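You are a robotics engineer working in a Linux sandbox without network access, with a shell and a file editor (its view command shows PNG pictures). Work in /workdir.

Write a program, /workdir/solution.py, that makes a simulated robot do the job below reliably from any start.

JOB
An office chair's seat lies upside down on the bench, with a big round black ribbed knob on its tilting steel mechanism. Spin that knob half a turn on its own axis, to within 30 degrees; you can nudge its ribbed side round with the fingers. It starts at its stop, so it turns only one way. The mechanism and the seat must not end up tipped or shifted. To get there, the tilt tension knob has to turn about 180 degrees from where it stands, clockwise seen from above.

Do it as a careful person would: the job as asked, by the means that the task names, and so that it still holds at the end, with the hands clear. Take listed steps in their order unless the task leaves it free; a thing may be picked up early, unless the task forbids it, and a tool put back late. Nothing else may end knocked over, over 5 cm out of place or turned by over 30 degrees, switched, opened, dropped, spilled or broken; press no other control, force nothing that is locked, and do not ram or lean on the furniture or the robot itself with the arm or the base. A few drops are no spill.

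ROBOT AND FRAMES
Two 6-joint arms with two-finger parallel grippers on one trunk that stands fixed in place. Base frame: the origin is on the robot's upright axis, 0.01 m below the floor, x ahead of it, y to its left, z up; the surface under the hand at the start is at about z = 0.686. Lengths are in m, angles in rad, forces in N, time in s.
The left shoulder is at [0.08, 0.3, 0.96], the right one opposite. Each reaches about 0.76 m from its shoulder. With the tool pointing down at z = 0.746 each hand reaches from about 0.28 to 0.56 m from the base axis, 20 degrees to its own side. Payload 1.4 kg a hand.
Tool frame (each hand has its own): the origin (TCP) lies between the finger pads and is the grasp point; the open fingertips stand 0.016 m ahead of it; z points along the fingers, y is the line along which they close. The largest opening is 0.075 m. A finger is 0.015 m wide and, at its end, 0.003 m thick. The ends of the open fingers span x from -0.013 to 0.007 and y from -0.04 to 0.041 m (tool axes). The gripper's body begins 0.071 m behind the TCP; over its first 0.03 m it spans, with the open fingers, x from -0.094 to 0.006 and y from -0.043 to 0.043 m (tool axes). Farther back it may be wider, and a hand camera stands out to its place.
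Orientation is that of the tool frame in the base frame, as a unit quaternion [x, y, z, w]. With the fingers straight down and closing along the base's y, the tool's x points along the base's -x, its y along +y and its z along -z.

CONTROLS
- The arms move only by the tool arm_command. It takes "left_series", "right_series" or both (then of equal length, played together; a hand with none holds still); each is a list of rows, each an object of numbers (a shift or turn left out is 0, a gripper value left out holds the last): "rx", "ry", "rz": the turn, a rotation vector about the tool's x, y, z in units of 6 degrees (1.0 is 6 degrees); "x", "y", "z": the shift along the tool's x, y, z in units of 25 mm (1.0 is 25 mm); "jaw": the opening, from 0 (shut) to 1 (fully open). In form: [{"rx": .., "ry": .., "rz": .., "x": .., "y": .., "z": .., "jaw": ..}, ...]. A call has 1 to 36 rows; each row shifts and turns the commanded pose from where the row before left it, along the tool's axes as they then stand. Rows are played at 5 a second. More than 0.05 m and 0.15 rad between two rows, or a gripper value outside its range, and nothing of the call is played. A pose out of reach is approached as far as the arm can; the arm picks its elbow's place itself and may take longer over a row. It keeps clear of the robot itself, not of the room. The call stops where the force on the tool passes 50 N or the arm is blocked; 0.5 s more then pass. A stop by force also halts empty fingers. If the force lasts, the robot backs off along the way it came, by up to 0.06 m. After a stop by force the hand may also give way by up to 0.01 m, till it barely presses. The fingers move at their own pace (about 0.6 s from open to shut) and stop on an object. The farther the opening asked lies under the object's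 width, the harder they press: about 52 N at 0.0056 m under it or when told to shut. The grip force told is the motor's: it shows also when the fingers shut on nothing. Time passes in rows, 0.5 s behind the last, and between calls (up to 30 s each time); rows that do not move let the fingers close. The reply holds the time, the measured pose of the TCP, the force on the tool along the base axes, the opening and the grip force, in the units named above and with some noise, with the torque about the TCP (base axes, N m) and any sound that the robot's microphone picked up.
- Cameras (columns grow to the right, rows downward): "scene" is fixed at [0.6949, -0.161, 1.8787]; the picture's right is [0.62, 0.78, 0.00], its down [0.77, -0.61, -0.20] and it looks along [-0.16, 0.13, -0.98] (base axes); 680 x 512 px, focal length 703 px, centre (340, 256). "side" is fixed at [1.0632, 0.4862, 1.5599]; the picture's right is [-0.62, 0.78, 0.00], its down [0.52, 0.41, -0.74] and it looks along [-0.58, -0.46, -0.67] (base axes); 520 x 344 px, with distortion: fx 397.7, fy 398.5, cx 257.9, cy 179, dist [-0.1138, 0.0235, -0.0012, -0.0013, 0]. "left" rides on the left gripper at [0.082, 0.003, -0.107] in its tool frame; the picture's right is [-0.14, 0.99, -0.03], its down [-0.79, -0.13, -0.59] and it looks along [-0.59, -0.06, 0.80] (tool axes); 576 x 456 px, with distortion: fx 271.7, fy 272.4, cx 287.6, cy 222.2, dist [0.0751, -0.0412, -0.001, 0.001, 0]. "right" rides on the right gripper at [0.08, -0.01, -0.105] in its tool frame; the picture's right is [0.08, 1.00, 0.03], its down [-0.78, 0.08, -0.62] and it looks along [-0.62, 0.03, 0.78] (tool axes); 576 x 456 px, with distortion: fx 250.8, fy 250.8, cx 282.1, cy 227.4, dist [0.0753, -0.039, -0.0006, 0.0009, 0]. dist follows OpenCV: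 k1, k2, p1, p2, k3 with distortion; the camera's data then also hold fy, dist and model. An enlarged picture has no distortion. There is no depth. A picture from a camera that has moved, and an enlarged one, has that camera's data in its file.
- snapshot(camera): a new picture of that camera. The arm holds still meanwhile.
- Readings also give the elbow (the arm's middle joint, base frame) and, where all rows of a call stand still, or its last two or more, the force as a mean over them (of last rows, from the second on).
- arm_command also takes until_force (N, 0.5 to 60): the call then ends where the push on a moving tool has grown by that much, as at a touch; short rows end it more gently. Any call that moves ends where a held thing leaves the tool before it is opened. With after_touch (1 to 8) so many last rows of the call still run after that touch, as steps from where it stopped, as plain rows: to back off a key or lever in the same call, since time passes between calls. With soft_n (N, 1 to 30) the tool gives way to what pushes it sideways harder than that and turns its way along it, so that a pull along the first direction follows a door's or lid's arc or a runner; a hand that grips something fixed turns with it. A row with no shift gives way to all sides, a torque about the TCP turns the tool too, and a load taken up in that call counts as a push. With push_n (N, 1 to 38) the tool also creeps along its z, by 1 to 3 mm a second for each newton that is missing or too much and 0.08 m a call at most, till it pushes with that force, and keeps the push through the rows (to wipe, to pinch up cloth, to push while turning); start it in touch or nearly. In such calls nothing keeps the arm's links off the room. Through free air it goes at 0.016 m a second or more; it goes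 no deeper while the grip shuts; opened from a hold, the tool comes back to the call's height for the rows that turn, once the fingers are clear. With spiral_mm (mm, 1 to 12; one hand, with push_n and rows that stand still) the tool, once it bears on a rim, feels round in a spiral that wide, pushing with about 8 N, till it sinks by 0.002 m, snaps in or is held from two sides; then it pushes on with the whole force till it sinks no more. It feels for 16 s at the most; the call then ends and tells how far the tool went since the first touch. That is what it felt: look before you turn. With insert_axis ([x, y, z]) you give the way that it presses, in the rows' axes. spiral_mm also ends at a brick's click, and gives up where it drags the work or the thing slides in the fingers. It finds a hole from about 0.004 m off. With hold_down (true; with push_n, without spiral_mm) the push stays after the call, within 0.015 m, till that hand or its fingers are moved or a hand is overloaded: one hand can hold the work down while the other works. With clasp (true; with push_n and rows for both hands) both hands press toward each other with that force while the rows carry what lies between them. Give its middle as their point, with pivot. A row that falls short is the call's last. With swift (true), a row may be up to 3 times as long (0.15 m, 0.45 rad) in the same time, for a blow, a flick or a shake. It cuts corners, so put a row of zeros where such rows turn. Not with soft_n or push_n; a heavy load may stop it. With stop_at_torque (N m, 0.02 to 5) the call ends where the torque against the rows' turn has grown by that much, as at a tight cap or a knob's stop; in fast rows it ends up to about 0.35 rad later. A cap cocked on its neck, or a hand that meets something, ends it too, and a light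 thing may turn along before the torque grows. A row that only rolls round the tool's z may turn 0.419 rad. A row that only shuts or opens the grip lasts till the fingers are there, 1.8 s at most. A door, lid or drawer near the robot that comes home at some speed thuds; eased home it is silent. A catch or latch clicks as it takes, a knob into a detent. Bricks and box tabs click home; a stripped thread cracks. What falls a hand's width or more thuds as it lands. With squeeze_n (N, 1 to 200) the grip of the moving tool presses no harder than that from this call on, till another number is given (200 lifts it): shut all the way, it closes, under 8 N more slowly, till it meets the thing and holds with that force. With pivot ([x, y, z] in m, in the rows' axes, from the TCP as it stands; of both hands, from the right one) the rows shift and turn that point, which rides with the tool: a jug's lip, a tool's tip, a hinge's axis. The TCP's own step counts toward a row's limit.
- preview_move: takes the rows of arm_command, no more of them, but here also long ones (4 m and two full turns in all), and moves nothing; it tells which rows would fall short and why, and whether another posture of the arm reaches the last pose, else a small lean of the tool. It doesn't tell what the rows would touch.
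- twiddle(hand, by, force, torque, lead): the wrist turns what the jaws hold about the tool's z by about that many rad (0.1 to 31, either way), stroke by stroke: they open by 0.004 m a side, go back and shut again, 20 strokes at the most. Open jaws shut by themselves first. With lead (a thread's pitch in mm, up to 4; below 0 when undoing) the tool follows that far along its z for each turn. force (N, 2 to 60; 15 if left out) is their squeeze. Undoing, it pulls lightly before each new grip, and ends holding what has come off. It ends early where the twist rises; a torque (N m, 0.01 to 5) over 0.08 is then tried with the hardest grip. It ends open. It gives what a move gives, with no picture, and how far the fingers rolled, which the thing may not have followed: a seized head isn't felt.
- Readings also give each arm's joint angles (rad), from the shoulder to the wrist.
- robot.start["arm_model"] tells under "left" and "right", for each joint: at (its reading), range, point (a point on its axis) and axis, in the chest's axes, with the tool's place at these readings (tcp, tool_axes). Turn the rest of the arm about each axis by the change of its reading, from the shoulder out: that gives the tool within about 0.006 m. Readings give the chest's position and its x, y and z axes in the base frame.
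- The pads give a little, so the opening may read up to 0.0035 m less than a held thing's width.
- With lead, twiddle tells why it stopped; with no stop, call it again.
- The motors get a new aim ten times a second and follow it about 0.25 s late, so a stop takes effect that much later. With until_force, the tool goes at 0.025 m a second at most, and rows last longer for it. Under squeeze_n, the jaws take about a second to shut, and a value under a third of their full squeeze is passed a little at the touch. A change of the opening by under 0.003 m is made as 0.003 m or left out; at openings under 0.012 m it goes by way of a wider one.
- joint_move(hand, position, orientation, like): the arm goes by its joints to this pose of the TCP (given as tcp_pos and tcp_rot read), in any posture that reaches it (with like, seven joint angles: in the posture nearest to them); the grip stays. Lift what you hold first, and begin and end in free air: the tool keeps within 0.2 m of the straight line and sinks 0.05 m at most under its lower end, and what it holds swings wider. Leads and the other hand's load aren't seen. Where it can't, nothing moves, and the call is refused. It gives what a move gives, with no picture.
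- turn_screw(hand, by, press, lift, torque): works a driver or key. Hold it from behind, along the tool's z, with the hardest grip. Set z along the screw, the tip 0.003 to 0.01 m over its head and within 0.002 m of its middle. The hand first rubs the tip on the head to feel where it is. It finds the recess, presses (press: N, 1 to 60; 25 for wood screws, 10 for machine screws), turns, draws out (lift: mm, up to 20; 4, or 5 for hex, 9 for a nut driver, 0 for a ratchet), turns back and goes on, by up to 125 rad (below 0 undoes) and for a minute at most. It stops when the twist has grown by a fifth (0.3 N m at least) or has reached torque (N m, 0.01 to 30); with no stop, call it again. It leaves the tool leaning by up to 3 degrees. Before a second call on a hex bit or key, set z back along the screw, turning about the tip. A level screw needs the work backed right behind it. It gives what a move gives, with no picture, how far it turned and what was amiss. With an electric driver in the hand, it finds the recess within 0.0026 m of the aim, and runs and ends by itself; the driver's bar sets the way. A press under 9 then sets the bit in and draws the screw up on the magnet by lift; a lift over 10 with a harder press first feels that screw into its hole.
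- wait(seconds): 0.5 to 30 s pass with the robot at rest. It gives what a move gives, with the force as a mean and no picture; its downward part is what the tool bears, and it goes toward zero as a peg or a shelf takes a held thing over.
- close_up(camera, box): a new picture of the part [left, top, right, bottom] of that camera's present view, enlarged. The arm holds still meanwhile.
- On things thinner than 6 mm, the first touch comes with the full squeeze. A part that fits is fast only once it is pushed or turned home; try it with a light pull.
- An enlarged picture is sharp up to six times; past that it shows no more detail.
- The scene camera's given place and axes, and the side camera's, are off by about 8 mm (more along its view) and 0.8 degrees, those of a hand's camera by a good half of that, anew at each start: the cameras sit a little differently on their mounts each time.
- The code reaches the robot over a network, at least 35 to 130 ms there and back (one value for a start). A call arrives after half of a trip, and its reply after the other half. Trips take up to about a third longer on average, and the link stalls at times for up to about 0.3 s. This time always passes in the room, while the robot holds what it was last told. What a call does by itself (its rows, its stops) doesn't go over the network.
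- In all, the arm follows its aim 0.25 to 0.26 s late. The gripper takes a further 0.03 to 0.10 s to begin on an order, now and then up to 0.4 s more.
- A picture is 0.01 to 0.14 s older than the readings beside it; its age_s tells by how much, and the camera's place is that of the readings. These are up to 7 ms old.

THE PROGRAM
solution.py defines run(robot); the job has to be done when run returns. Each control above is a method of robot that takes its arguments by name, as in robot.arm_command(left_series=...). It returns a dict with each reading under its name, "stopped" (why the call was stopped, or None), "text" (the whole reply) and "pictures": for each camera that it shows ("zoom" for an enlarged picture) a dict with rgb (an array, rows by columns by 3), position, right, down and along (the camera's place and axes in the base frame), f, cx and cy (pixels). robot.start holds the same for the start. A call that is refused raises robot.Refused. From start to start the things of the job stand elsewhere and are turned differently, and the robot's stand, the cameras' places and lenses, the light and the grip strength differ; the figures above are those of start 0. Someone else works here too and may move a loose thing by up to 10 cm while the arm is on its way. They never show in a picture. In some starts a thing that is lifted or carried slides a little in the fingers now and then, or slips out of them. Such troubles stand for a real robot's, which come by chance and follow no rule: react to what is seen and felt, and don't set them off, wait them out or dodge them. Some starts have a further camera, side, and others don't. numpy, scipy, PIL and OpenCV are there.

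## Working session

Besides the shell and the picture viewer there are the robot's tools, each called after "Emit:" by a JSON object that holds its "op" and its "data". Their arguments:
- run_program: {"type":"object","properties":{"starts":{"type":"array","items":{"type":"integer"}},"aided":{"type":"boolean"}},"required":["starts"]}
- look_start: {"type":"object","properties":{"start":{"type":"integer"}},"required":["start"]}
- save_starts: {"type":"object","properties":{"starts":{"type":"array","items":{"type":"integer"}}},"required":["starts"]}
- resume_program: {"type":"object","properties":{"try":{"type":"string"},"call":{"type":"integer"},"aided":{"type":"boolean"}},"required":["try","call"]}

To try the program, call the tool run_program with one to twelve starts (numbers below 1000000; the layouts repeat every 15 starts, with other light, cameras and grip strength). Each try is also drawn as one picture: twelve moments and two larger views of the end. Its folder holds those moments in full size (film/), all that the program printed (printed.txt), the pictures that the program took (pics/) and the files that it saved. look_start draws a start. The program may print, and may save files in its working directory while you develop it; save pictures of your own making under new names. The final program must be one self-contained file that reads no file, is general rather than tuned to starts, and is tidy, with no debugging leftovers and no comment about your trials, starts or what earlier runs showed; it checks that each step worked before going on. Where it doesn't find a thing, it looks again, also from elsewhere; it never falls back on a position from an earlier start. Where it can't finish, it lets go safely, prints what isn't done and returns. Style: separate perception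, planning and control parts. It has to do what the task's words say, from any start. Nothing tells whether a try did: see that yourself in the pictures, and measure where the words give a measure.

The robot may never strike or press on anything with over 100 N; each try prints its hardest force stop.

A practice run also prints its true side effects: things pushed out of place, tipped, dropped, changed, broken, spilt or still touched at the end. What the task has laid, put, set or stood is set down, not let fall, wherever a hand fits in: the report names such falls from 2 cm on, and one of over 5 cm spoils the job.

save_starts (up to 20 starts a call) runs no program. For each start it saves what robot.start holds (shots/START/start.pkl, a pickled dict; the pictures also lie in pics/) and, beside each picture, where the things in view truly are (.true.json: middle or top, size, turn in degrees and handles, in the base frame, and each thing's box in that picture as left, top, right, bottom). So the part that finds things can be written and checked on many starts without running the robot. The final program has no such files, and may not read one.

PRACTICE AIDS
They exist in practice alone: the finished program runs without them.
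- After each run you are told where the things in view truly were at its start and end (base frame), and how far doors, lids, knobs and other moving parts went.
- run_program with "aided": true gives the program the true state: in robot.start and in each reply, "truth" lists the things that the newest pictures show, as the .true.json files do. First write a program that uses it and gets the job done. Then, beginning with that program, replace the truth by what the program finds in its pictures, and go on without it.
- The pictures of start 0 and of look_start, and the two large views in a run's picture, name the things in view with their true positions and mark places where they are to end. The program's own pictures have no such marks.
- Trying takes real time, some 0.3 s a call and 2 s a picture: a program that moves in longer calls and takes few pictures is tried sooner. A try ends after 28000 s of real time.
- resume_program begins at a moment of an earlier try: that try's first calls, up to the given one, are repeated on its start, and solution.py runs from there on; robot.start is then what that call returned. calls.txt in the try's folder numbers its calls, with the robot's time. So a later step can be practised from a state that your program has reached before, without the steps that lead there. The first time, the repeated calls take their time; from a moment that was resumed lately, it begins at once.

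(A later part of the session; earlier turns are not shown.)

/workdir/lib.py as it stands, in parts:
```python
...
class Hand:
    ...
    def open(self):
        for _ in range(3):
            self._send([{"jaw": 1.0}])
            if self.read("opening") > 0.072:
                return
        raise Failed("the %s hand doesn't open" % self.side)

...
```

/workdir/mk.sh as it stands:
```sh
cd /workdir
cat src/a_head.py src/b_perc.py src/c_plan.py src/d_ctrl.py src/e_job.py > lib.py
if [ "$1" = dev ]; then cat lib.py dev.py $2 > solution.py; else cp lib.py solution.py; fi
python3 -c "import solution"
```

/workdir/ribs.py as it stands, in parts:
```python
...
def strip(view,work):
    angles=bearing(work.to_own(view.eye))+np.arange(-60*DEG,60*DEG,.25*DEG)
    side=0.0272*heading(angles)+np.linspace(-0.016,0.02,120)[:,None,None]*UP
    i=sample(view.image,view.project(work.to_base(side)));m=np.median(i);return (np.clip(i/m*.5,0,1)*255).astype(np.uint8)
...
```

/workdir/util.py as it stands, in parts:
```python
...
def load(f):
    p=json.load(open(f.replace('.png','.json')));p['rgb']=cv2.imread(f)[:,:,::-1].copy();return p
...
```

```bash
cd /workdir && sh mk.sh && head -30 runs/022_start541/log.txt | cut -c1-200; echo ...; grep -E "close" runs/022_start541/log.txt | cut -c1-150; echo; tail -14 runs/022_start541/log.txt | cut -c1-200; python3 - <<'E'
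import pickle
c,s=pickle.load(open('runs/022_start541/calls.pkl','rb'))
for x in c[-4:]:
    if x['kind']=='arm': print(x['rep']['text'][:700]); print()
E
```

```text
    above 0.45 [598.8 -25.4 876.1] yaw 150.7 s 0.896 [ 0.0  0.0] 
    grip left room -11.0 az 115.2 pitch 32
    grip left room -10.4 az 116.8 pitch 24
    grip left room -10.0 az 115.9 pitch 28
    grip right room 16.4 az 262.8 pitch 24
    grip right room 11.5 az 269.8 pitch 24
    grip right room 6.3 az 266.7 pitch 24
t10 rows 1 jaw lag [ 0.0  0.0  0.0] [ 0.0  0.0  0.0] F [ 0.2  0.3 -0.6] Tz 0.01 open 75.0 0.1   KNOB 0.0 d[ 0.0  0.0  0.0] LIFT d[ 0.0  0.0  0.0]
t16 rows 25     lag [ 3.3  0.8 -4.6] [ 0.1  0.0  0.1] F [-3.3  1.4 -0.1] Tz -0.1 open 75.0 0.2   KNOB 0.0 d[ 0.0  0.0  0.0] LIFT d[ 0.0  0.0  0.0]
    above 0.45 [598.8 -25.5 876.7] yaw 150.7 s 0.896 [ 0.0  0.0] 
    camoff 0.56 [-6.1  1.4  5.8]
    lookout 0.46 [622.5 -29.0 815.4] yaw 152.2 s 0.947 [-0.0 -5.6] 
    grip right room 10.5 az 265.7 pitch 20
t27 rows 7     lag [-0.3 -0.0 -5.4] [ 0.6  0.2  0.1] F [-2.6 -0.6  1.9] Tz -0.03 open 75.0 0.0   KNOB 0.0 d[ 0.0  0.0  0.0] LIFT d[ 0.0  0.0  0.0]
    close 0.51 [618.3 -35.3 805.4] yaw 149.9 s 0.953 [ 1.0 -6.4] TCP back/side/up [ 93.4 -12.2  42.8]
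    grip right room 13.5 az 270.4 pitch 24
t30 rows 7     lag [-0.7  0.9 -6.7] [-0.6  0.4 -0.1] F [-7.3  0.2  1.8] Tz 0.02 open 75.0 0.1   KNOB 0.0 d[ 0.0  0.0  0.0] LIFT d[ 0.0  0.0  0.0]
    close 0.60 [616.5 -31.8 804.4] yaw 150.3 s 0.953 [ 1.2 -6.4] TCP back/side/up [62.0 -6.9  7.4]
t31 rows 4     lag [ 0.2  2.0 -5.6] [-0.2  0.7  0.1] F [-9.8 -1.3  1.6] Tz 0.0 open 75.0 0.1   KNOB 0.0 d[ 0.0  0.0  0.0] LIFT d[ 0.0  0.0  0.0]
    close 0.63 [619.6 -32.1 805.0] yaw 150.5 s 0.953 [ 0.3 -6.6] TCP back/side/up [33.5  3.8 -1.3]
t33 rows 4     lag [-1.6  2.0 -5.9] [-0.3  0.1 -0.2] F [-13.1  -2.1   2.4] Tz 0.05 open 75.0 0.0   KNOB 0.0 d[ 0.0  0.0  0.0] LIFT d[ 0.0  0.0  0.0]
    close 0.57 [624.7 -32.4 805.6] yaw 150.0 s 0.953 [-0.9 -5.9] TCP back/side/up [ 2.9  2.8  0.3]
    ribs 0.5 clarity 0.70 (before: 0.0)
t35 rows 1 jaw lag [-1.6  1.3 -2.8] [-0.3  0.5  0.2] F [ 10.0   0.3   0.5] Tz -0.01 open 56.2 19.9   KNOB 0.0 d[-1.0  0.0  0.0] LIFT d[ 0.0 -1.0  0.0]
t38 rows 13     lag [14.5 -3.6  9.3] [-0.7 -0.9 -4.2] F [ 2.0 -2.6  0.3] Tz 0.08 open 56.0 19.8   KNOB 12.9 d[ 0.0  0.0  0.0] LIFT d[ 0.0 -1.0  0.0]
t39 rows 1 jaw lag [  7.5   0.1  11.2] [ 0.3 -1.8 -0.6] F [ 5.6  0.4 -1.9] Tz 0.07 open 75.0 0.0   KNOB 12.9 d[ 0.0  0.0  0.0] LIFT d[ 0.0 -1.0  0.0]
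t42 rows 13     lag [-1.9  1.8 -3.2] [ 0.7  0.2  0.5] F [-8.7 -0.8  1.9] Tz -0.02 open 75.0 0.0   KNOB 12.9 d[ 0.0  0.0  0.0] LIFT d[ 0.0 -1.0  0.0]
    close 0.55 [625.8 -34.1 806.0] yaw 149.8 s 0.957 [-0.7 -6.8] TCP back/side/up [ 5.1 -0.0 -2.3]
    ribs -12.1 clarity 0.69 (before: 0.0)
t44 rows 1 jaw lag [-1.4 -0.8 -0.2] [ 0.4  0.8  0.0] F [-3.0  0.5 -0.4] Tz -0.02 open 56.8 21.0   KNOB 12.9 d[-1.0  0.0  0.0] LIFT d[ 0.0 -1.0  0.0]
...
    close 0.51 [618.3 -35.3 805.4] yaw 149.9 s 0.953 [ 1.0 -6.4] TCP back/side/up [ 93.4 -12.2  42.8]
    close 0.60 [616.5 -31.8 804.4] yaw 150.3 s 0.953 [ 1.2 -6.4] TCP back/side/up [62.0 -6.9  7.4]
    close 0.63 [619.6 -32.1 805.0] yaw 150.5 s 0.953 [ 0.3 -6.6] TCP back/side/up [33.5  3.8 -1.3]
    close 0.57 [624.7 -32.4 805.6] yaw 150.0 s 0.953 [-0.9 -5.9] TCP back/side/up [ 2.9  2.8  0.3]
    close 0.55 [625.8 -34.1 806.0] yaw 149.8 s 0.957 [-0.7 -6.8] TCP back/side/up [ 5.1 -0.0 -2.3]
    close 0.58 [626.9 -33.1 806.3] yaw 150.5 s 0.962 [ 0.0 -6.7] TCP back/side/up [ 4.3  2.1 -2.7]
    close 0.52 [628.5 -33.7 806.6] yaw 150.1 s 0.964 [-0.3 -6.5] TCP back/side/up [ 2.6  1.8 -1.4]
    close 0.57 [630.6 -32.9 807.6] yaw 150.3 s 0.965 [-0.5 -6.6] TCP back/side/up [ 5.3  1.5 -1.2]
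    close 0.55 [632.8 -33.5 807.4] yaw 150.5 s 0.967 [-0.4 -6.7] TCP back/side/up [ 2.5  3.2 -1.1]
    close 0.52 [633.8 -33.2 807.9] yaw 150.1 s 0.967 [-0.4 -6.5] TCP back/side/up [ 2.3  0.5  3.2]
    close 0.56 [633.2 -33.2 808.0] yaw 150.3 s 0.969 [ 0.0 -6.5] TCP back/side/up [ 0.6 -1.0  0.2]
    close 0.53 [633.2 -33.6 807.6] yaw 149.8 s 0.970 [-0.8 -6.5] TCP back/side/up [ 3.5  1.1 -0.8]
    close 0.59 [633.2 -32.8 808.3] yaw 150.1 s 0.969 [-0.5 -6.6] TCP back/side/up [ 4.2 -0.7 -1.9]
    close 0.52 [633.7 -32.9 807.3] yaw 150.1 s 0.970 [-0.3 -6.6] TCP back/side/up [ 2.5  1.6 -0.3]
    close 0.49 [633.8 -33.5 807.2] yaw 149.9 s 0.964 [-0.7 -6.4] TCP back/side/up [ 2.4  1.6 -2.6]
    close 0.57 [633.4 -33.0 808.1] yaw 150.0 s 0.967 [-0.2 -6.7] TCP back/side/up [ 3.5  1.4 -2.7]
    close 0.53 [633.2 -32.7 807.1] yaw 150.1 s 0.965 [ 0.1 -6.9] TCP back/side/up [ 3.7 -0.7 -0.1]
    close 0.50 [633.6 -33.3 807.7] yaw 149.8 s 0.967 [-0.6 -6.6] TCP back/side/up [ 2.8  1.0 -0.8]
    close 0.52 [633.9 -32.8 807.6] yaw 149.9 s 0.968 [-0.2 -6.5] TCP back/side/up [ 3.6  2.3 -0.1]

t157 rows 1 jaw lag [11.8 -4.3 10.3] [-0.6 -2.3 -2.3] F [ 0.2 -0.4  0.5] Tz 0.11 open 74.9 1.1   KNOB 169.9 d[ 2.0  1.0  0.0] LIFT d[ 3.0  0.0  0.0]
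t160 rows 13     lag [ 0.8  0.4  0.3] [-0.1  0.1  0.4] F [ 2.4  0.7 -0.3] Tz -0.06 open 74.6 0.1   KNOB 169.9 d[ 2.0  1.0  0.0] LIFT d[ 3.0  0.0  0.0]
    close 0.50 [633.6 -33.3 807.7] yaw 149.8 s 0.967 [-0.6 -6.6] TCP back/side/up [ 2.8  1.0 -0.8]
    ribs 11.9 clarity 0.75 (before: 157.4)
t162 rows 1 jaw lag [-0.9  0.9  7.1] [ 0.3  0.2  0.3] F [-3.3  0.8  1.1] Tz 0.07 open 56.5 28.7   KNOB 169.8 d[ 2.0  1.0  0.0] LIFT d[ 3.0  0.0  0.0]
t165 rows 11     lag [18.4 -5.1 16.8] [-0.2 -1.1 -5.0] F [ 0.9 -3.2  0.3] Tz 0.13 open 56.5 28.7   KNOB 178.5 d[ 2.0  1.0  0.0] LIFT d[ 3.0  0.0  0.0]
t166 rows 1 jaw lag [11.6 -3.0 16.1] [-0.1 -2.8 -1.5] F [ 3.7  0.3 -0.7] Tz 0.08 open 75.0 0.1   KNOB 178.6 d[ 2.0  1.0  0.0] LIFT d[ 3.0  0.0  0.0]
t168 rows 10     lag [ 2.1 -0.0  0.5] [ 0.1 -0.3  0.4] F [-6.5 -2.0  1.7] Tz -0.04 open 75.0 0.0   KNOB 178.6 d[ 2.0  1.0  0.0] LIFT d[ 3.0  0.0  0.0]
    close 0.52 [633.9 -32.8 807.6] yaw 149.9 s 0.968 [-0.2 -6.5] TCP back/side/up [ 3.6  2.3 -0.1]
    ribs 2.3 clarity 0.64 (before: 168.6)
t169 rows 1 jaw lag [ 0.6  0.1 -0.1] [ 0.0 -0.1  0.1] F [-3.9 -1.0  2.0] Tz -0.07 open 75.0 0.1   KNOB 178.6 d[ 2.0  1.0  0.0] LIFT d[ 3.0  0.0  0.0]
t170 rows 15     lag [ -1.8 -97.7  41.9] [ 0.3 -1.4 -2.2] F [-4.7 -1.3  1.5] Tz 0.0 open 75.0 0.0   KNOB 178.6 d[ 2.0  1.0  0.0] LIFT d[ 3.0  0.0  0.0]
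t171 rows 1 jaw lag [ -1.8 -97.7  41.9] [ 0.3 -1.4 -2.2] F [-4.8 -1.2  1.4] Tz -0.04 open 75.0 0.1   KNOB 178.6 d[ 2.0  1.0  0.0] LIFT d[ 3.0  0.0  0.0]
t172 rows 22     lag [   2.1 -109.8   50.5] [ 0.2 -1.4 -3.1] F [-3.0 -2.3  1.5] Tz 0.04 open 75.0 0.2   KNOB 178.6 d[ 2.0  1.0  0.0] LIFT d[ 3.0  0.0  0.0]
clock: 169.2
left_tcp_pos: [0.2514, 0.1062, 1.0269]
left_tcp_rot: [0.001, 1.0, 0.007, -0.002]
left_contact_force: [0.4, 0.7, 0.3]
left_mean force: [0.09, -0.17, -0.12]
left_torque: [0.0, -0.02, -0.03]
left_opening: 0.075
left_grip_force: 0.1
left_joint angles: [0.693, 0.152, 0.0, 1.475, 1.527, 1.578, 0.691]
left_elbow: [0.1061, 0.2619, 1.221]
right_tcp_pos: [0.6315, -0.0364, 0.8074]
right_tcp_rot: [0.613, -0.57, -0.352, -0.418]
right_contact_force: [-3.9, -1.0, 2.0]
right_mean force: [-4.63, -1.4, 1.6]
right_torque: [-0.04, 0.0, -0.07]
right_opening: 0.075
right_grip_force: 0.1
right_joint angles: [0.227, 1.484, 0.0, 0.353, 0.75, 0.494, -1.077]
right_elbow: [0.3361, -0.236, 0.9832]
right joi

clock: 170.0
left_tcp_pos: [0.2514, 0.1062, 1.0269]
left_tcp_rot: [0.001, 1.0, 0.007, -0.002]
left_contact_force: [0.7, 0.5, -0.2]
left_torque: [0.01, -0.02, 0.0]
left_opening: 0.075
left_grip_force: 0.1
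left_joint angles: [0.693, 0.152, 0.0, 1.475, 1.527, 1.578, 0.691]
left_elbow: [0.1061, 0.2619, 1.221]
right_tcp_pos: [0.6315, -0.0364, 0.8074]
right_tcp_rot: [0.613, -0.57, -0.352, -0.418]
right_contact_force: [-4.7, -1.3, 1.5]
right_torque: [-0.04, -0.06, 0.0]
right_opening: 0.075
right_grip_force: 0.0
right_joint angles: [0.227, 1.484, 0.0, 0.353, 0.75, 0.494, -1.077]
right_elbow: [0.3361, -0.236, 0.9832]
right hand out of reach, approached as far as the arm can: row 1 (row 1: the arm is 

clock: 170.8
left_tcp_pos: [0.2514, 0.1062, 1.0269]
left_tcp_rot: [0.001, 1.0, 0.007, -0.002]
left_contact_force: [0.1, 0.3, 0.1]
left_mean force: [-0.01, 0.09, 0.04]
left_torque: [0.03, -0.01, -0.02]
left_opening: 0.075
left_grip_force: 0.0
left_joint angles: [0.693, 0.152, 0.0, 1.475, 1.527, 1.578, 0.691]
left_elbow: [0.1061, 0.2619, 1.221]
right_tcp_pos: [0.6315, -0.0364, 0.8074]
right_tcp_rot: [0.613, -0.57, -0.352, -0.418]
right_contact_force: [-4.8, -1.2, 1.4]
right_mean force: [-4.07, -1.4, 1.43]
right_torque: [-0.04, -0.03, -0.04]
right_opening: 0.075
right_grip_force: 0.1
right_joint angles: [0.227, 1.484, 0.0, 0.353, 0.75, 0.494, -1.077]
right_elbow: [0.3361, -0.236, 0.9832]
right 

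clock: 171.9
left_tcp_pos: [0.2514, 0.1062, 1.0269]
left_tcp_rot: [0.001, 1.0, 0.007, -0.002]
left_contact_force: [-0.5, 0.5, -0.7]
left_torque: [0.02, 0.02, 0.01]
left_opening: 0.075
left_grip_force: 0.0
left_joint angles: [0.693, 0.152, 0.0, 1.475, 1.527, 1.578, 0.691]
left_elbow: [0.1061, 0.2619, 1.221]
right_tcp_pos: [0.6276, -0.0243, 0.7988]
right_tcp_rot: [0.617, -0.565, -0.356, -0.416]
right_contact_force: [-3.0, -2.3, 1.5]
right_torque: [-0.03, -0.02, 0.04]
right_opening: 0.075
right_grip_force: 0.2
right_joint angles: [0.248, 1.515, 0.0, 0.323, 0.738, 0.494, -1.068]
right_elbow: [0.335, -0.2298, 0.9752]
right hand out of reach, approached as far as the arm can: row 3 (row 3: the arm
```

```bash
cd /workdir && cut -c1-190 runs/022_start666/log.txt | grep -v "jaw lag.*open 7[45]"
```

```text
    above 0.38 [ 533.5  101.9  888.0] yaw 156.7 s 0.865 [-0.0  0.0] 
    grip left room -3.3 az 233.1 pitch 24
    grip left room -5.6 az 236.3 pitch 32
    grip left room -9.6 az 116.9 pitch 32
    grip right room 13.5 az 260.4 pitch 20
    grip right room 9.5 az 274.2 pitch 24
    grip right room 12.0 az 278.1 pitch 24
t15 rows 21     lag [ 1.1  3.2 -2.5] [ 0.3 -0.1  0.6] F [ 1.6 -0.2 -0.1] Tz 0.0 open 75.0 0.1   KNOB 0.0 d[ 0.0  0.0  0.0] LIFT d[ 0.0  0.0  0.0]
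    above 0.37 [ 535.0  102.2  884.2] yaw 156.5 s 0.865 [-0.0  0.0] 
    camoff 0.61 [-3.4  5.7  1.0]
    lookout 0.45 [ 584.7  106.3  809.1] yaw 156.4 s 0.943 [ 0.9 -3.8] 
    grip right room 8.9 az 267.8 pitch 20
t26 rows 13     lag [-2.1 -1.4 -8.6] [ 0.3  0.9  0.3] F [ 2.3  0.7  1.3] Tz -0.05 open 75.0 0.0   KNOB 0.0 d[ 0.0  0.0  0.0] LIFT d[ 0.0  0.0  0.0]
    close 0.60 [ 580.3  100.6  799.9] yaw 154.5 s 0.941 [ 1.4 -4.0] TCP back/side/up [95.0 -6.2 37.4]
    grip right room 10.5 az 272.6 pitch 24
t29 rows 7     lag [-1.3  1.2 -6.4] [-0.6  0.2  0.2] F [-11.0  -2.8   2.1] Tz 0.0 open 75.0 0.0   KNOB 0.0 d[ 0.0  0.0  0.0] LIFT d[ 0.0  0.0  0.0]
    close 0.65 [ 578.3  103.9  797.9] yaw 155.0 s 0.941 [ 1.2 -4.0] TCP back/side/up [63.2 -3.8  6.6]
t31 rows 4     lag [-0.1  1.5 -5.2] [-0.2  0.3 -0.3] F [ 8.6  1.9 -0.5] Tz 0.1 open 75.0 0.0   KNOB 0.0 d[ 0.0  0.0  0.0] LIFT d[ 0.0  0.0  0.0]
    close 0.64 [ 580.1  106.8  797.8] yaw 154.7 s 0.941 [ 0.8 -4.4] TCP back/side/up [ 35.2   0.5   0.3]
t32 rows 4     lag [-1.8  2.7 -5.9] [-0.4  0.3 -0.1] F [-13.5  -7.2   3.6] Tz -0.02 open 75.0 0.0   KNOB 0.0 d[ 0.0  0.0  0.0] LIFT d[ 0.0  0.0  0.0]
    close 0.62 [ 585.0  105.4  799.1] yaw 154.6 s 0.941 [ 1.7 -3.6] TCP back/side/up [ 3.4  5.7 -1.8]
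t35 rows 10     lag [-0.3  0.8 -6.4] [-0.6  0.5 -0.2] F [-7.4 -3.5  0.9] Tz 0.04 open 75.0 0.0   KNOB 0.0 d[ 0.0  0.0  0.0] LIFT d[ 0.0  0.0  0.0]
    close 0.61 [ 588.6  103.6  799.6] yaw 154.9 s 0.941 [ 1.7 -4.0] TCP back/side/up [ 1.0  5.9 -0.7]
t38 rows 10     lag [-1.4 -0.5 -6.5] [-0.4  0.9 -0.4] F [-3.0 -2.6  3.1] Tz 0.05 open 75.0 0.0   KNOB 0.0 d[ 0.0  0.0  0.0] LIFT d[ 0.0  0.0  0.0]
    close 0.66 [ 591.9  104.9  800.1] yaw 154.8 s 0.941 [ 1.4 -4.2] TCP back/side/up [ 2.9  4.6 -0.5]
    ribs 0.9 clarity 0.70 (before: 0.0)
t40 rows 1 jaw lag [-6.3  0.5 -3.7] [-0.1  1.6  0.5] F [-1.4 -0.1  1.1] Tz 0.05 open 55.8 19.1   KNOB 0.5 d[ 0.0 -1.0  0.0] LIFT d[ 0.0  0.0  0.0]
t43 rows 13     lag [13.1 -0.1  9.6] [ 0.1 -0.9 -5.3] F [ 1.8 -1.6 -0.3] Tz 0.21 open 55.3 19.6   KNOB 12.3 d[ 0.0 -1.0  0.0] LIFT d[ 0.0  0.0  0.0]
t48 rows 13     lag [-3.6  2.8 -3.5] [-0.1  0.2  2.2] F [-4.3 -1.8  1.2] Tz -0.06 open 75.0 0.0   KNOB 12.4 d[ 0.0 -1.0  0.0] LIFT d[ 0.0  0.0  0.0]
    close 0.65 [ 593.4  101.3  799.9] yaw 154.7 s 0.946 [ 2.0 -3.9] TCP back/side/up [ 2.0 -2.5  3.5]
    ribs -10.7 clarity 0.62 (before: 0.0)
t50 rows 1 jaw lag [ 0.7 -0.3 -2.0] [ 0.0 -0.2  0.1] F [ 0.7 -0.4  1.2] Tz 0.02 open 56.5 19.9   KNOB 12.4 d[ 0.0 -1.0  0.0] LIFT d[ 0.0  0.0  0.0]
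t53 rows 12     lag [14.0 -4.2  2.6] [-0.8 -0.6 -5.7] F [ 1.8 -2.3  1.5] Tz 0.15 open 56.5 20.2   KNOB 23.4 d[ 0.0 -1.0  0.0] LIFT d[ 0.0  0.0  0.0]
t57 rows 13     lag [-0.7  1.7  1.3] [-0.1  0.1  1.3] F [-4.8 -2.8  2.8] Tz -0.03 open 74.5 0.0   KNOB 23.4 d[ 0.0 -1.0  0.0] LIFT d[ 0.0  0.0  0.0]
    close 0.62 [ 592.5  104.0  799.7] yaw 154.7 s 0.953 [ 1.1 -3.9] TCP back/side/up [ 7.4 -1.8 -1.1]
t59 rows 7     lag [-1.0  2.1 -1.9] [-0.4  0.5  1.2] F [ 2.9  0.7 -0.7] Tz -0.12 open 74.5 0.0   KNOB 23.4 d[ 0.0 -1.0  0.0] LIFT d[ 0.0  0.0  0.0]
    close 0.61 [ 592.5  104.2  800.4] yaw 154.8 s 0.953 [ 1.2 -3.8] TCP back/side/up [ 5.2 -1.2  1.1]
    ribs 7.4 clarity 0.66 (before: 11.6)
t61 rows 1 jaw lag [ 0.7  0.1  1.8] [ 0.3 -0.0  0.4] F [ 2.0  0.9  0.4] Tz -0.01 open 55.5 20.4   KNOB 23.6 d[ 0.0 -1.0  0.0] LIFT d[ 0.0  0.0  0.0]
t64 rows 12     lag [14.2 -0.7  8.2] [ 0.3 -0.8 -4.7] F [ 2.7 -1.7  1.8] Tz 0.19 open 55.5 20.9   KNOB 35.6 d[ 0.0 -1.0  0.0] LIFT d[ 0.0  0.0  0.0]
t68 rows 13     lag [ 3.3  0.5  3.8] [ 0.5 -0.0  1.0] F [ 4.6  2.3 -1.2] Tz -0.09 open 74.5 0.1   KNOB 35.7 d[ 0.0 -1.0  0.0] LIFT d[ 0.0  0.0  0.0]
    close 0.63 [ 590.5  104.2  798.7] yaw 154.9 s 0.953 [ 1.4 -3.8] TCP back/side/up [ 3.5  1.2 -1.9]
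    ribs -4.6 clarity 0.67 (before: 23.5)
t70 rows 1 jaw lag [ 1.5 -5.9 -0.8] [-0.2  1.0 -0.2] F [ 0.3  1.3  0.1] Tz 0.06 open 56.8 19.5   KNOB 35.8 d[ 0.0 -1.0  0.0] LIFT d[ 0.0  0.0  0.0]
t73 rows 12     lag [12.0 -2.6  5.6] [-0.5 -0.2 -4.8] F [ 4.8  0.1  0.5] Tz 0.13 open 56.5 18.6   KNOB 48.8 d[ 0.0 -1.0  0.0] LIFT d[ 0.0  0.0  0.0]
t78 rows 13     lag [ 4.4 -2.9  0.7] [-0.3 -0.3 -0.1] F [-3.3 -2.2  2.7] Tz -0.1 open 74.5 0.1   KNOB 48.8 d[ 0.0 -1.0  0.0] LIFT d[ 0.0  0.0  0.0]
    close 0.61 [ 590.3  108.3  799.4] yaw 155.2 s 0.959 [ 1.4 -4.0] TCP back/side/up [ 4.2  4.2 -1.1]
    ribs 11.2 clarity 0.72 (before: 35.4)
t80 rows 1 jaw lag [-2.9 -1.2 -0.3] [ 0.0  1.4  0.4] F [ 0.2 -0.6  1.0] Tz -0.03 open 56.0 19.2   KNOB 49.4 d[ 0.0 -1.0  0.0] LIFT d[ 0.0  0.0  0.0]
t83 rows 13     lag [ 11.7   2.0   7.1] [-0.1 -1.0 -4.8] F [ 3.8 -0.7  1.6] Tz 0.26 open 55.3 18.1   KNOB 62.7 d[ 0.0 -1.0  0.0] LIFT d[ 0.0  0.0  0.0]
t87 rows 13     lag [-0.9  3.6  6.6] [-0.0 -0.5  1.8] F [ 1.8  0.8 -0.3] Tz -0.06 open 75.0 0.1   KNOB 62.7 d[ 0.0 -1.0  0.0] LIFT d[ 0.0  0.0  0.0]
    close 0.66 [ 591.4  104.8  800.5] yaw 154.9 s 0.960 [ 0.5 -4.5] TCP back/side/up [ 3.2  0.7 -7.7]
t90 rows 7     lag [ 1.4  1.2 -2.1] [-0.1  0.4  0.5] F [ 2.8  2.4 -1.7] Tz -0.11 open 75.0 0.1   KNOB 62.7 d[ 0.0 -1.0  0.0] LIFT d[ 0.0  0.0  0.0]
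    close 0.64 [ 592.8  105.3  800.2] yaw 154.9 s 0.960 [ 1.6 -4.0] TCP back/side/up [ 4.6  2.4  2.7]
    ribs -2.3 clarity 0.59 (before: 49.7)
t92 rows 1 jaw lag [-2.6  0.2 -0.1] [-0.2  1.0  0.4] F [ 1.9  1.2  0.7] Tz -0.15 open 57.0 18.9   KNOB 62.9 d[-1.0 -1.0  0.0] LIFT d[ 0.0  0.0  0.0]
t95 rows 12     lag [14.1 -2.0  6.6] [-0.7 -0.9 -6.1] F [ 2.1 -2.1  1.9] Tz 0.18 open 56.5 19.5   KNOB 74.2 d[ 0.0 -1.0  0.0] LIFT d[ 0.0  0.0  0.0]
t99 rows 13     lag [ 2.2  2.4  8.2] [ 0.0 -1.1  1.8] F [-4.3 -2.5  0.8] Tz -0.04 open 75.0 0.0   KNOB 74.4 d[ 0.0 -1.0  0.0] LIFT d[ 0.0  0.0  0.0]
    close 0.63 [ 592.1  103.9  800.3] yaw 154.7 s 0.965 [ 0.1 -4.0] TCP back/side/up [ 4.0  1.9 -8.2]
t101 rows 7     lag [-1.5 -0.5 -8.9] [-0.8  1.0  1.4] F [-2.7 -1.5  2.1] Tz -0.05 open 75.0 0.0   KNOB 74.4 d[ 0.0 -1.0  0.0] LIFT d[ 0.0  0.0  0.0]
    close 0.63 [ 593.0  104.9  800.3] yaw 154.8 s 0.965 [-0.5 -4.0] TCP back/side/up [ 3.5 -1.4  8.8]
t103 rows 7     lag [ 3.8 -0.9 -0.4] [-0.0  0.0  1.6] F [-2.2 -1.9  3.0] Tz -0.11 open 75.0 0.0   KNOB 74.4 d[ 0.0 -1.0  0.0] LIFT d[ 0.0  0.0  0.0]
    close 0.62 [ 590.1  110.2  799.9] yaw 155.1 s 0.965 [ 1.6 -3.8] TCP back/side/up [ 7.3  0.6  1.1]
    ribs -12.5 clarity 0.73 (before: 63.2)
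t106 rows 1 jaw lag [-1.7  1.9 -2.4] [-0.1  0.7  0.5] F [ 0.9  0.2  1.7] Tz -0.01 open 56.0 18.8   KNOB 74.5 d[ 0.0 -1.0  0.0] LIFT d[ 0.0  0.0  0.0]
t109 rows 13     lag [ 12.2   5.1   4.5] [-0.3 -1.3 -4.8] F [ 0.7 -4.7  2.3] Tz 0.18 open 55.5 19.3   KNOB 86.9 d[ 0.0 -1.0  0.0] LIFT d[ 0.0  0.0  0.0]
t113 rows 13     lag [ 0.3  2.4 -0.3] [-0.3  0.4  0.9] F [ 3.1  1.8 -0.2] Tz -0.1 open 74.5 0.2   KNOB 87.0 d[ 0.0 -1.0  0.0] LIFT d[ 0.0  0.0  0.0]
    close 0.58 [ 591.8  105.6  800.8] yaw 154.6 s 0.964 [ 1.4 -4.4] TCP back/side/up [ 0.8  2.0 -0.6]
    ribs 3.2 clarity 0.72 (before: 73.4)
t115 rows 1 jaw lag [-2.5  2.9 10.8] [ 1.0  0.7  1.0] F [ 2.5  1.5 -0.1] Tz -0.09 open 56.8 19.3   KNOB 87.2 d[-1.0 -1.0  0.0] LIFT d[ 0.0  0.0  0.0]
t118 rows 12     lag [12.0 -1.0 18.0] [ 0.8 -0.3 -3.7] F [ 9.1  3.4 -3.1] Tz 0.23 open 56.5 18.4   KNOB 100.1 d[-1.0 -1.0  0.0] LIFT d[ 0.0  0.0  0.0]
t122 rows 13     lag [ 1.2  1.6  2.1] [ 0.1 -0.2  1.2] F [-7.3 -4.5  3.3] Tz -0.03 open 74.5 0.2   KNOB 100.1 d[-1.0 -1.0  0.0] LIFT d[ 0.0  0.0  0.0]
    close 0.62 [ 590.9  105.7  800.2] yaw 154.8 s 0.967 [ 1.2 -3.9] TCP back/side/up [ 4.8  0.3 -1.4]
    ribs -10.0 clarity 0.62 (before: 87.7)
t124 rows 1 jaw lag [-0.9  1.3  7.3] [ 0.4  0.2  0.6] F [ 3.1  1.9 -0.4] Tz 0.09 open 55.5 19.6   KNOB 100.5 d[-1.0 -1.0  0.0] LIFT d[ 0.0  0.0  0.0]
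t127 rows 12     lag [ 12.4   0.2  15.3] [ 0.8 -0.8 -4.0] F [ 1.8 -0.3 -0.2] Tz 0.06 open 55.5 19.6   KNOB 113.0 d[-1.0 -1.0  0.0] LIFT d[ 0.0  0.0  0.0]
t132 rows 13     lag [  5.3   3.2  13.0] [ 0.5 -1.0  0.7] F [ 6.7  2.4 -3.5] Tz -0.03 open 74.5 0.0   KNOB 113.2 d[-1.0 -1.0  0.0] LIFT d[ 0.0  0.0  0.0]
    close 0.62 [ 589.2  104.3  800.3] yaw 154.4 s 0.962 [ 0.9 -4.0] TCP back/side/up [  5.0   4.4 -12.7]
t134 rows 7     lag [ -3.5  -1.8 -12.8] [-0.5  1.1  1.1] F [-2.0 -2.0  2.8] Tz -0.07 open 74.5 0.0   KNOB 113.2 d[-1.0 -1.0  0.0] LIFT d[ 0.0  0.0  0.0]
    close 0.60 [ 592.4  105.4  800.4] yaw 154.6 s 0.962 [ 1.7 -4.3] TCP back/side/up [ 1.9 -1.3 12.7]
t136 rows 7     lag [ 3.0  0.5 -1.6] [-0.3 -0.0 -0.1] F [-4.7 -2.4  3.2] Tz -0.09 open 74.5 0.0   KNOB 113.2 d[-1.0 -1.0  0.0] LIFT d[ 0.0  0.0  0.0]
    close 0.61 [ 592.4  103.4  799.3] yaw 154.8 s 0.962 [ 0.4 -3.6] TCP back/side/up [ 1.5  2.7  2.8]
    ribs 6.6 clarity 0.64 (before: 100.9)
t138 rows 1 jaw lag [-2.3 -1.0 -1.2] [-0.2  1.6 -0.0] F [ 3.2  1.7 -0.2] Tz -0.03 open 57.0 19.5   KNOB 113.7 d[-1.0 -1.0  0.0] LIFT d[ 0.0  0.0  0.0]
t142 rows 13     lag [13.1 -5.3  4.3] [-0.7 -0.2 -5.8] F [ 3.7  0.2  1.1] Tz 0.15 open 56.5 20.0   KNOB 126.0 d[-1.0 -1.0  0.0] LIFT d[ 0.0  0.0  0.0]
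t146 rows 13     lag [-0.2 -0.1  1.9] [-0.3 -0.0  1.7] F [-3.8 -2.6  1.7] Tz -0.02 open 74.5 0.0   KNOB 126.0 d[-1.0 -1.0  0.0] LIFT d[ 0.0  0.0  0.0]
    close 0.62 [ 590.9  105.1  800.5] yaw 154.8 s 0.967 [ 1.0 -4.1] TCP back/side/up [ 4.7 -1.7 -3.2]
    ribs -5.2 clarity 0.70 (before: 114.3)
t148 rows 1 jaw lag [-0.1  0.9  5.7] [ 0.1 -0.0  0.5] F [ 4.7  2.4  0.6] Tz -0.04 open 55.5 20.6   KNOB 126.2 d[-1.0 -1.0  0.0] LIFT d[ 0.0  0.0  0.0]
t151 rows 12     lag [ 11.4   0.9  14.9] [ 0.7 -0.8 -3.2] F [ 6.3  2.4 -0.5] Tz 0.18 open 55.5 19.6   KNOB 139.3 d[-1.0 -1.0  0.0] LIFT d[ 0.0  0.0  0.0]
t155 rows 13     lag [ 0.9  1.3  2.6] [-0.1 -0.2  1.1] F [-3.6 -3.3  1.4] Tz -0.05 open 74.5 0.1   KNOB 139.3 d[-1.0 -1.0  0.0] LIFT d[ 0.0  0.0  0.0]
    close 0.61 [ 590.3  104.5  800.0] yaw 154.5 s 0.962 [ 0.1 -4.1] TCP back/side/up [ 3.6  0.2 -2.1]
    ribs 10.8 clarity 0.72 (before: 126.1)
t157 rows 1 jaw lag [-1.3 -1.2  0.1] [ 0.0  0.7  0.2] F [ 0.1  0.6  0.8] Tz 0.01 open 56.8 19.9   KNOB 139.6 d[-1.0 -1.0  0.0] LIFT d[ 0.0  0.0  0.0]
t160 rows 12     lag [12.2 -2.3  7.4] [-0.2 -0.2 -4.5] F [ 7.6  1.7 -2.1] Tz 0.28 open 56.8 18.7   KNOB 152.4 d[-1.0 -1.0  0.0] LIFT d[ 0.0  0.0  0.0]
t164 rows 13     lag [ 0.3  2.2  1.5] [-0.2  0.3  0.5] F [-2.8 -0.8  0.3] Tz -0.07 open 74.5 0.0   KNOB 152.4 d[-1.0 -1.0  0.0] LIFT d[ 0.0  0.0  0.0]
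    close 0.62 [ 591.4  106.0  800.4] yaw 154.6 s 0.966 [ 0.6 -4.4] TCP back/side/up [ 6.7  1.3 -1.7]
    ribs -0.4 clarity 0.58 (before: 140.1)
t166 rows 1 jaw lag [-1.7  1.4  7.1] [ 0.7  0.4  0.6] F [-1.4 -1.1  0.0] Tz 0.16 open 55.5 19.0   KNOB 153.1 d[-1.0 -1.0  0.0] LIFT d[ 0.0  0.0  0.0]
t169 rows 12     lag [ 13.4   1.7  15.7] [ 0.9 -1.2 -4.4] F [ 2.2 -2.0  1.3] Tz 0.14 open 55.3 19.5   KNOB 165.7 d[-1.0 -1.0  0.0] LIFT d[ 0.0  0.0  0.0]
t173 rows 13     lag [ 2.8  0.5  4.6] [ 0.4 -0.7  1.3] F [-5.6 -3.7  3.4] Tz -0.07 open 75.0 0.0   KNOB 165.8 d[-1.0 -1.0  0.0] LIFT d[ 0.0  0.0  0.0]
    close 0.62 [ 591.7  105.0  801.0] yaw 154.7 s 0.962 [ 0.7 -4.1] TCP back/side/up [ 2.6  3.4 -5.1]
t176 rows 7     lag [-0.3 -1.7 -7.3] [-0.8  0.8  1.2] F [-2.4 -1.2  0.4] Tz -0.07 open 75.0 0.1   KNOB 165.8 d[-1.0 -1.0  0.0] LIFT d[ 0.0  0.0  0.0]
    close 0.61 [ 592.3  103.6  799.7] yaw 154.7 s 0.962 [-0.5 -4.2] TCP back/side/up [-0.1 -0.5  8.6]
t178 rows 7     lag [ 2.4  0.7  2.4] [-0.1 -0.3  1.7] F [-3.9 -2.3  0.5] Tz -0.03 open 75.0 0.0   KNOB 165.8 d[-1.0 -1.0  0.0] LIFT d[ 0.0  0.0  0.0]
    close 0.63 [ 591.8  104.0  800.1] yaw 154.6 s 0.962 [-0.4 -3.8] TCP back/side/up [ 4.1  1.9 -2.7]
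    ribs 14.9 clarity 0.72 (before: 151.3)
t180 rows 1 jaw lag [-1.3  0.2  4.0] [ 0.3  1.0  0.6] F [-2.1 -0.3 -1.1] Tz 0.02 open 56.8 19.1   KNOB 166.2 d[-1.0 -1.0  0.0] LIFT d[ 0.0  0.0  0.0]
t183 rows 12     lag [13.4 -0.9 12.5] [ 0.3 -0.5 -4.0] F [ 4.4  1.2 -1.7] Tz 0.06 open 56.8 19.3   KNOB 177.7 d[-1.0 -1.0  0.0] LIFT d[ 0.0  0.0  0.0]
t187 rows 12     lag [ 0.9  2.2  1.3] [ 0.2  0.1  0.9] F [-4.2 -1.8  1.7] Tz -0.05 open 74.7 0.0   KNOB 177.7 d[-1.0 -1.0  0.0] LIFT d[ 0.0  0.0  0.0]
    close 0.58 [ 591.7  105.5  799.8] yaw 154.5 s 0.966 [-0.2 -3.8] TCP back/side/up [ 6.7  0.7 -1.0]
    ribs 3.0 clarity 0.70 (before: 166.0)
t191 rows 14     lag [ 4.1 -1.5 16.6] [ 0.5 -0.8  0.0] F [15.6  4.3 -2.8] Tz -0.05 open 74.7 0.1   KNOB 177.8 d[-1.0 -1.0  0.0] LIFT d[ 0.0  0.0  0.0]
    close 0.58 [ 582.6  104.9  801.5] yaw 154.3 s 0.966 [ 1.9 -4.4] TCP back/side/up [99.5 -5.8 20.0]
    ribs 5.1 clarity 0.80 (before: 177.8)
t197 rows 22     lag [-4.4  1.0  1.9] [-0.1 -0.2 -0.9] F [ 2.1  0.7  3.1] Tz -0.02 open 74.7 0.0   KNOB 177.8 d[-1.0 -1.0  0.0] LIFT d[ 0.0  0.0  0.0]
    above 0.36 [ 534.4  101.5  883.8] yaw 156.0 s 0.865 [-0.0  0.0] 
```

```bash
cd /workdir && python3 - <<'E'
import pickle,glob,re
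c,s=pickle.load(open('runs/022_start541/calls.pkl','rb'))
for x in c[-4:]:
    if x['kind']=='arm':
        t=x['rep']['text']; print(t[t.index('right_elbow'):]); print([k for k in x['rep']]); print()
print(s['arm_model']['right']['range'])
# how often do such notes show up
import collections
for f in sorted(glob.glob('runs/*/calls.pkl')):
    try: c,s=pickle.load(open(f,'rb'))
    except Exception as e: continue
    notes=collections.Counter()
    for x in c:
        if isinstance(x,dict) and x.get('kind')=='arm':
            for l in x['rep']['text'].split('\n'):
                if not re.match(r'(clock|left_|right_|chest)',l) and l.strip(): notes[re.sub(r'[\d.]+','#',l)[:150]]+=1
    if notes: print(f,dict(notes))
E
```

```text
right_elbow: [0.3361, -0.236, 0.9832]
right joints allow a turn about the tool's z of: [0.0, -0.873]
chest position: [0.0, 0.0, 0.96]
chest axes: [[1.0, 0.0, 0.0], [0.0, 1.0, 0.0], [0.0, 0.0, 1.0]]
['stopped', 'text', 'clock', 'left_tcp_pos', 'left_tcp_rot', 'left_contact_force', 'left_mean force', 'left_torque', 'left_opening', 'left_grip_force', 'left_joint angles', 'left_elbow', 'right_tcp_pos', 'right_tcp_rot', 'right_contact_force', 'right_mean force', 'right_torque', 'right_opening', 'right_grip_force', 'right_joint angles', 'right_elbow', "right joints allow a turn about the tool's z of", 'chest position', 'chest axes', 'truth']

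right_elbow: [0.3361, -0.236, 0.9832]
right hand out of reach, approached as far as the arm can: row 1 (row 1: the arm is stretched; short by 0.007 m and 0.0 rad)
right joints allow a turn about the tool's z of: [0.0, -0.873]
chest position: [0.0, 0.0, 0.96]
chest axes: [[1.0, 0.0, 0.0], [0.0, 1.0, 0.0], [0.0, 0.0, 1.0]]
['stopped', 'text', 'clock', 'left_tcp_pos', 'left_tcp_rot', 'left_contact_force', 'left_torque', 'left_opening', 'left_grip_force', 'left_joint angles', 'left_elbow', 'right_tcp_pos', 'right_tcp_rot', 'right_contact_force', 'right_torque', 'right_opening', 'right_grip_force', 'right_joint angles', 'right_elbow', 'right hand out of reach, approached as far as the arm can', "right joints allow a turn about the tool's z of", 'chest position', 'chest axes', 'truth']

right_elbow: [0.3361, -0.236, 0.9832]
right joints allow a turn about the tool's z of: [0.0, -0.873]
chest position: [0.0, 0.0, 0.96]
chest axes: [[1.0, 0.0, 0.0], [0.0, 1.0, 0.0], [0.0, 0.0, 1.0]]
['stopped', 'text', 'clock', 'left_tcp_pos', 'left_tcp_rot', 'left_contact_force', 'left_mean force', 'left_torque', 'left_opening', 'left_grip_force', 'left_joint angles', 'left_elbow', 'right_tcp_pos', 'right_tcp_rot', 'right_contact_force', 'right_mean force', 'right_torque', 'right_opening', 'right_grip_force', 'right_joint angles', 'right_elbow', "right joints allow a turn about the tool's z of", 'chest position', 'chest axes', 'truth']

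right_elbow: [0.335, -0.2298, 0.9752]
right hand out of reach, approached as far as the arm can: row 3 (row 3: the arm is stretched; short by 0.008 m and 0.017 rad)
right joints allow a turn about the tool's z of: [0.0, -0.873]
chest position: [0.0, 0.0, 0.96]
chest axes: [[1.0, 0.0, 0.0], [0.0, 1.0, 0.0], [0.0, 0.0, 1.0]]
['stopped', 'text', 'clock', 'left_tcp_pos', 'left_tcp_rot', 'left_contact_force', 'left_torque', 'left_opening', 'left_grip_force', 'left_joint angles', 'left_elbow', 'right_tcp_pos', 'right_tcp_rot', 'right_contact_force', 'right_torque', 'right_opening', 'right_grip_force', 'right_joint angles', 'right_elbow', 'right hand out of reach, approached as far as the arm can', "right joints allow a turn about the tool's z of", 'chest position', 'chest axes', 'truth']

[[-2.58309, 3.01942], [-1.53589, 2.05949], [0.0, 0.0], [0.03491, 3.05433], [-1.53589, 1.53589], [0.03491, 3.10669], [-2.05949, 2.05949]]
runs/010_start3/calls.pkl {"right joints allow a turn about the tool's z of: [#, -#]": 64}
runs/011_start0/calls.pkl {"right joints allow a turn about the tool's z of: [#, -#]": 1}
runs/011_start1/calls.pkl {"right joints allow a turn about the tool's z of: [#, -#]": 74}
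runs/011_start11/calls.pkl {"right joints allow a turn about the tool's z of: [#, -#]": 1}
runs/011_start13/calls.pkl {"right joints allow a turn about the tool's z of: [#, -#]": 1}
runs/011_start14/calls.pkl {"right joints allow a turn about the tool's z of: [#, -#]": 68}
runs/011_start2/calls.pkl {"right joints allow a turn about the tool's z of: [#, -#]": 74}
runs/011_start4/calls.pkl {"right joints allow a turn about the tool's z of: [#, -#]": 62}
runs/011_start5/calls.pkl {"right joints allow a turn about the tool's z of: [#, -#]": 71}
runs/011_start6/calls.pkl {"right joints allow a turn about the tool's z of: [#, -#]": 63}
runs/011_start7/calls.pkl {"left joints allow a turn about the tool's z of: [#, -#]": 60}
runs/011_start8/calls.pkl {"right joints allow a turn about the tool's z of: [#, -#]": 61}
runs/011_start9/calls.pkl {"right joints allow a turn about the tool's z of: [#, -#]": 94}
runs/013_start0/calls.pkl {"right joints allow a turn about the tool's z of: [#, -#]": 71}
runs/013_start10/calls.pkl {"right joints allow a turn about the tool's z of: [#, -#]": 51}
runs/013_start11/calls.pkl {"right joints allow a turn about the tool's z of: [#, -#]": 55, "right hand out of reach, approached as far as the arm can: row # (row #: the arm can't take that pose from this posture; short by # m and # rad)": 2}
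runs/013_start12/calls.pkl {"right joints allow a turn about the tool's z of: [#, -#]": 70}
runs/013_start13/calls.pkl {"right joints allow a turn about the tool's z of: [#, -#]": 73, "right joints allow a turn about the tool's z of: [#, #]": 1}
runs/013_start9/calls.pkl {"right joints allow a turn about the tool's z of: [#, -#]": 60}
runs/014_start0/calls.pkl {"right joints allow a turn about the tool's z of: [#, -#]": 53}
runs/014_start12/calls.pkl {"right joints allow a turn about the tool's z of: [#, -#]": 50}
runs/014_start13/calls.pkl {"right joints allow a turn about the tool's z of: [#, -#]": 49}
runs/014_start2/calls.pkl {"right joints allow a turn about the tool's z of: [#, -#]": 53}
runs/014_start7/calls.pkl {"left joints allow a turn about the tool's z of: [#, -#]": 53}
runs/014_start9/calls.pkl {"right joints allow a turn about the tool's z of: [#, -#]": 54}
runs/015_start11/calls.pkl {"right joints allow a turn about the tool's z of: [#, -#]": 49}
runs/015_start16/calls.pkl {"right joints allow a turn about the tool's z of: [#, -#]": 62}
runs/015_start44/calls.pkl {"right joints allow a turn about the tool's z of: [#, -#]": 54}
runs/015_start55/calls.pkl {"right joints allow a turn about the tool's z of: [#, -#]": 53}
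runs/015_start66/calls.pkl {"right joints allow a turn about the tool's z of: [#, -#]": 53}
runs/015_start73/calls.pkl {"right joints allow a turn about the tool's z of: [#, -#]": 53}
runs/015_start74/calls.pkl {"right joints allow a turn about the tool's z of: [#, -#]": 56}
runs/015_start97/calls.pkl {"left joints allow a turn about the tool's z of: [#, -#]": 53}
runs/016_start0/calls.pkl {"right joints allow a turn about the tool's z of: [#, -#]": 49}
runs/016_start3/calls.pkl {"left joints allow a turn about the tool's z of: [#, -#]": 4, "right joints allow a turn about the tool's z of: [#, -#]": 4}
runs/016_start4/calls.pkl {"right joints allow a turn about the tool's z of: [#, -#]": 60}
runs/016_start5/calls.pkl {"right joints allow a turn about the tool's z of: [#, -#]": 57}
runs/016_start7/calls.pkl {"left joints allow a turn about the tool's z of: [#, -#]": 54, "right joints allow a turn about the tool's z of: [#, -#]": 1}
runs/016_start8/calls.pkl {"right joints allow a turn about the tool's z of: [#, -#]": 57}
runs/018_start3/calls.pkl {"left joints allow a turn about the tool's z of: [#, -#]": 1, "right joints allow a turn about the tool's z of: [#, -#]": 55}
runs/018_start6/calls.pkl {"left joints allow a turn about the tool's z of: [#, -#]": 1, "right joints allow a turn about the tool's z of: [#, -#]": 54}
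runs/020_start316/calls.pkl {"right joints allow a turn about the tool's z of: [#, -#]": 59, "right joints allow a turn about the tool's z of: [#, #]": 6}
runs/022_start541/calls.pkl {"right joints allow a turn about the tool's z of: [#, -#]": 62, "right joints allow a turn about the tool's z of: [#, #]": 8, 'right hand out of reach, approached as far as the arm can: row # (row #: the arm is stretched; short by # m and # rad)': 2}
runs/022_start666/calls.pkl {"right joints allow a turn about the tool's z of: [#, -#]": 56, "right joints allow a turn about the tool's z of: [#, #]": 19, 'right hand out of reach, approached as far as the arm can: row # (row #: the arm is stretched; short by # m and # rad)': 1}
```

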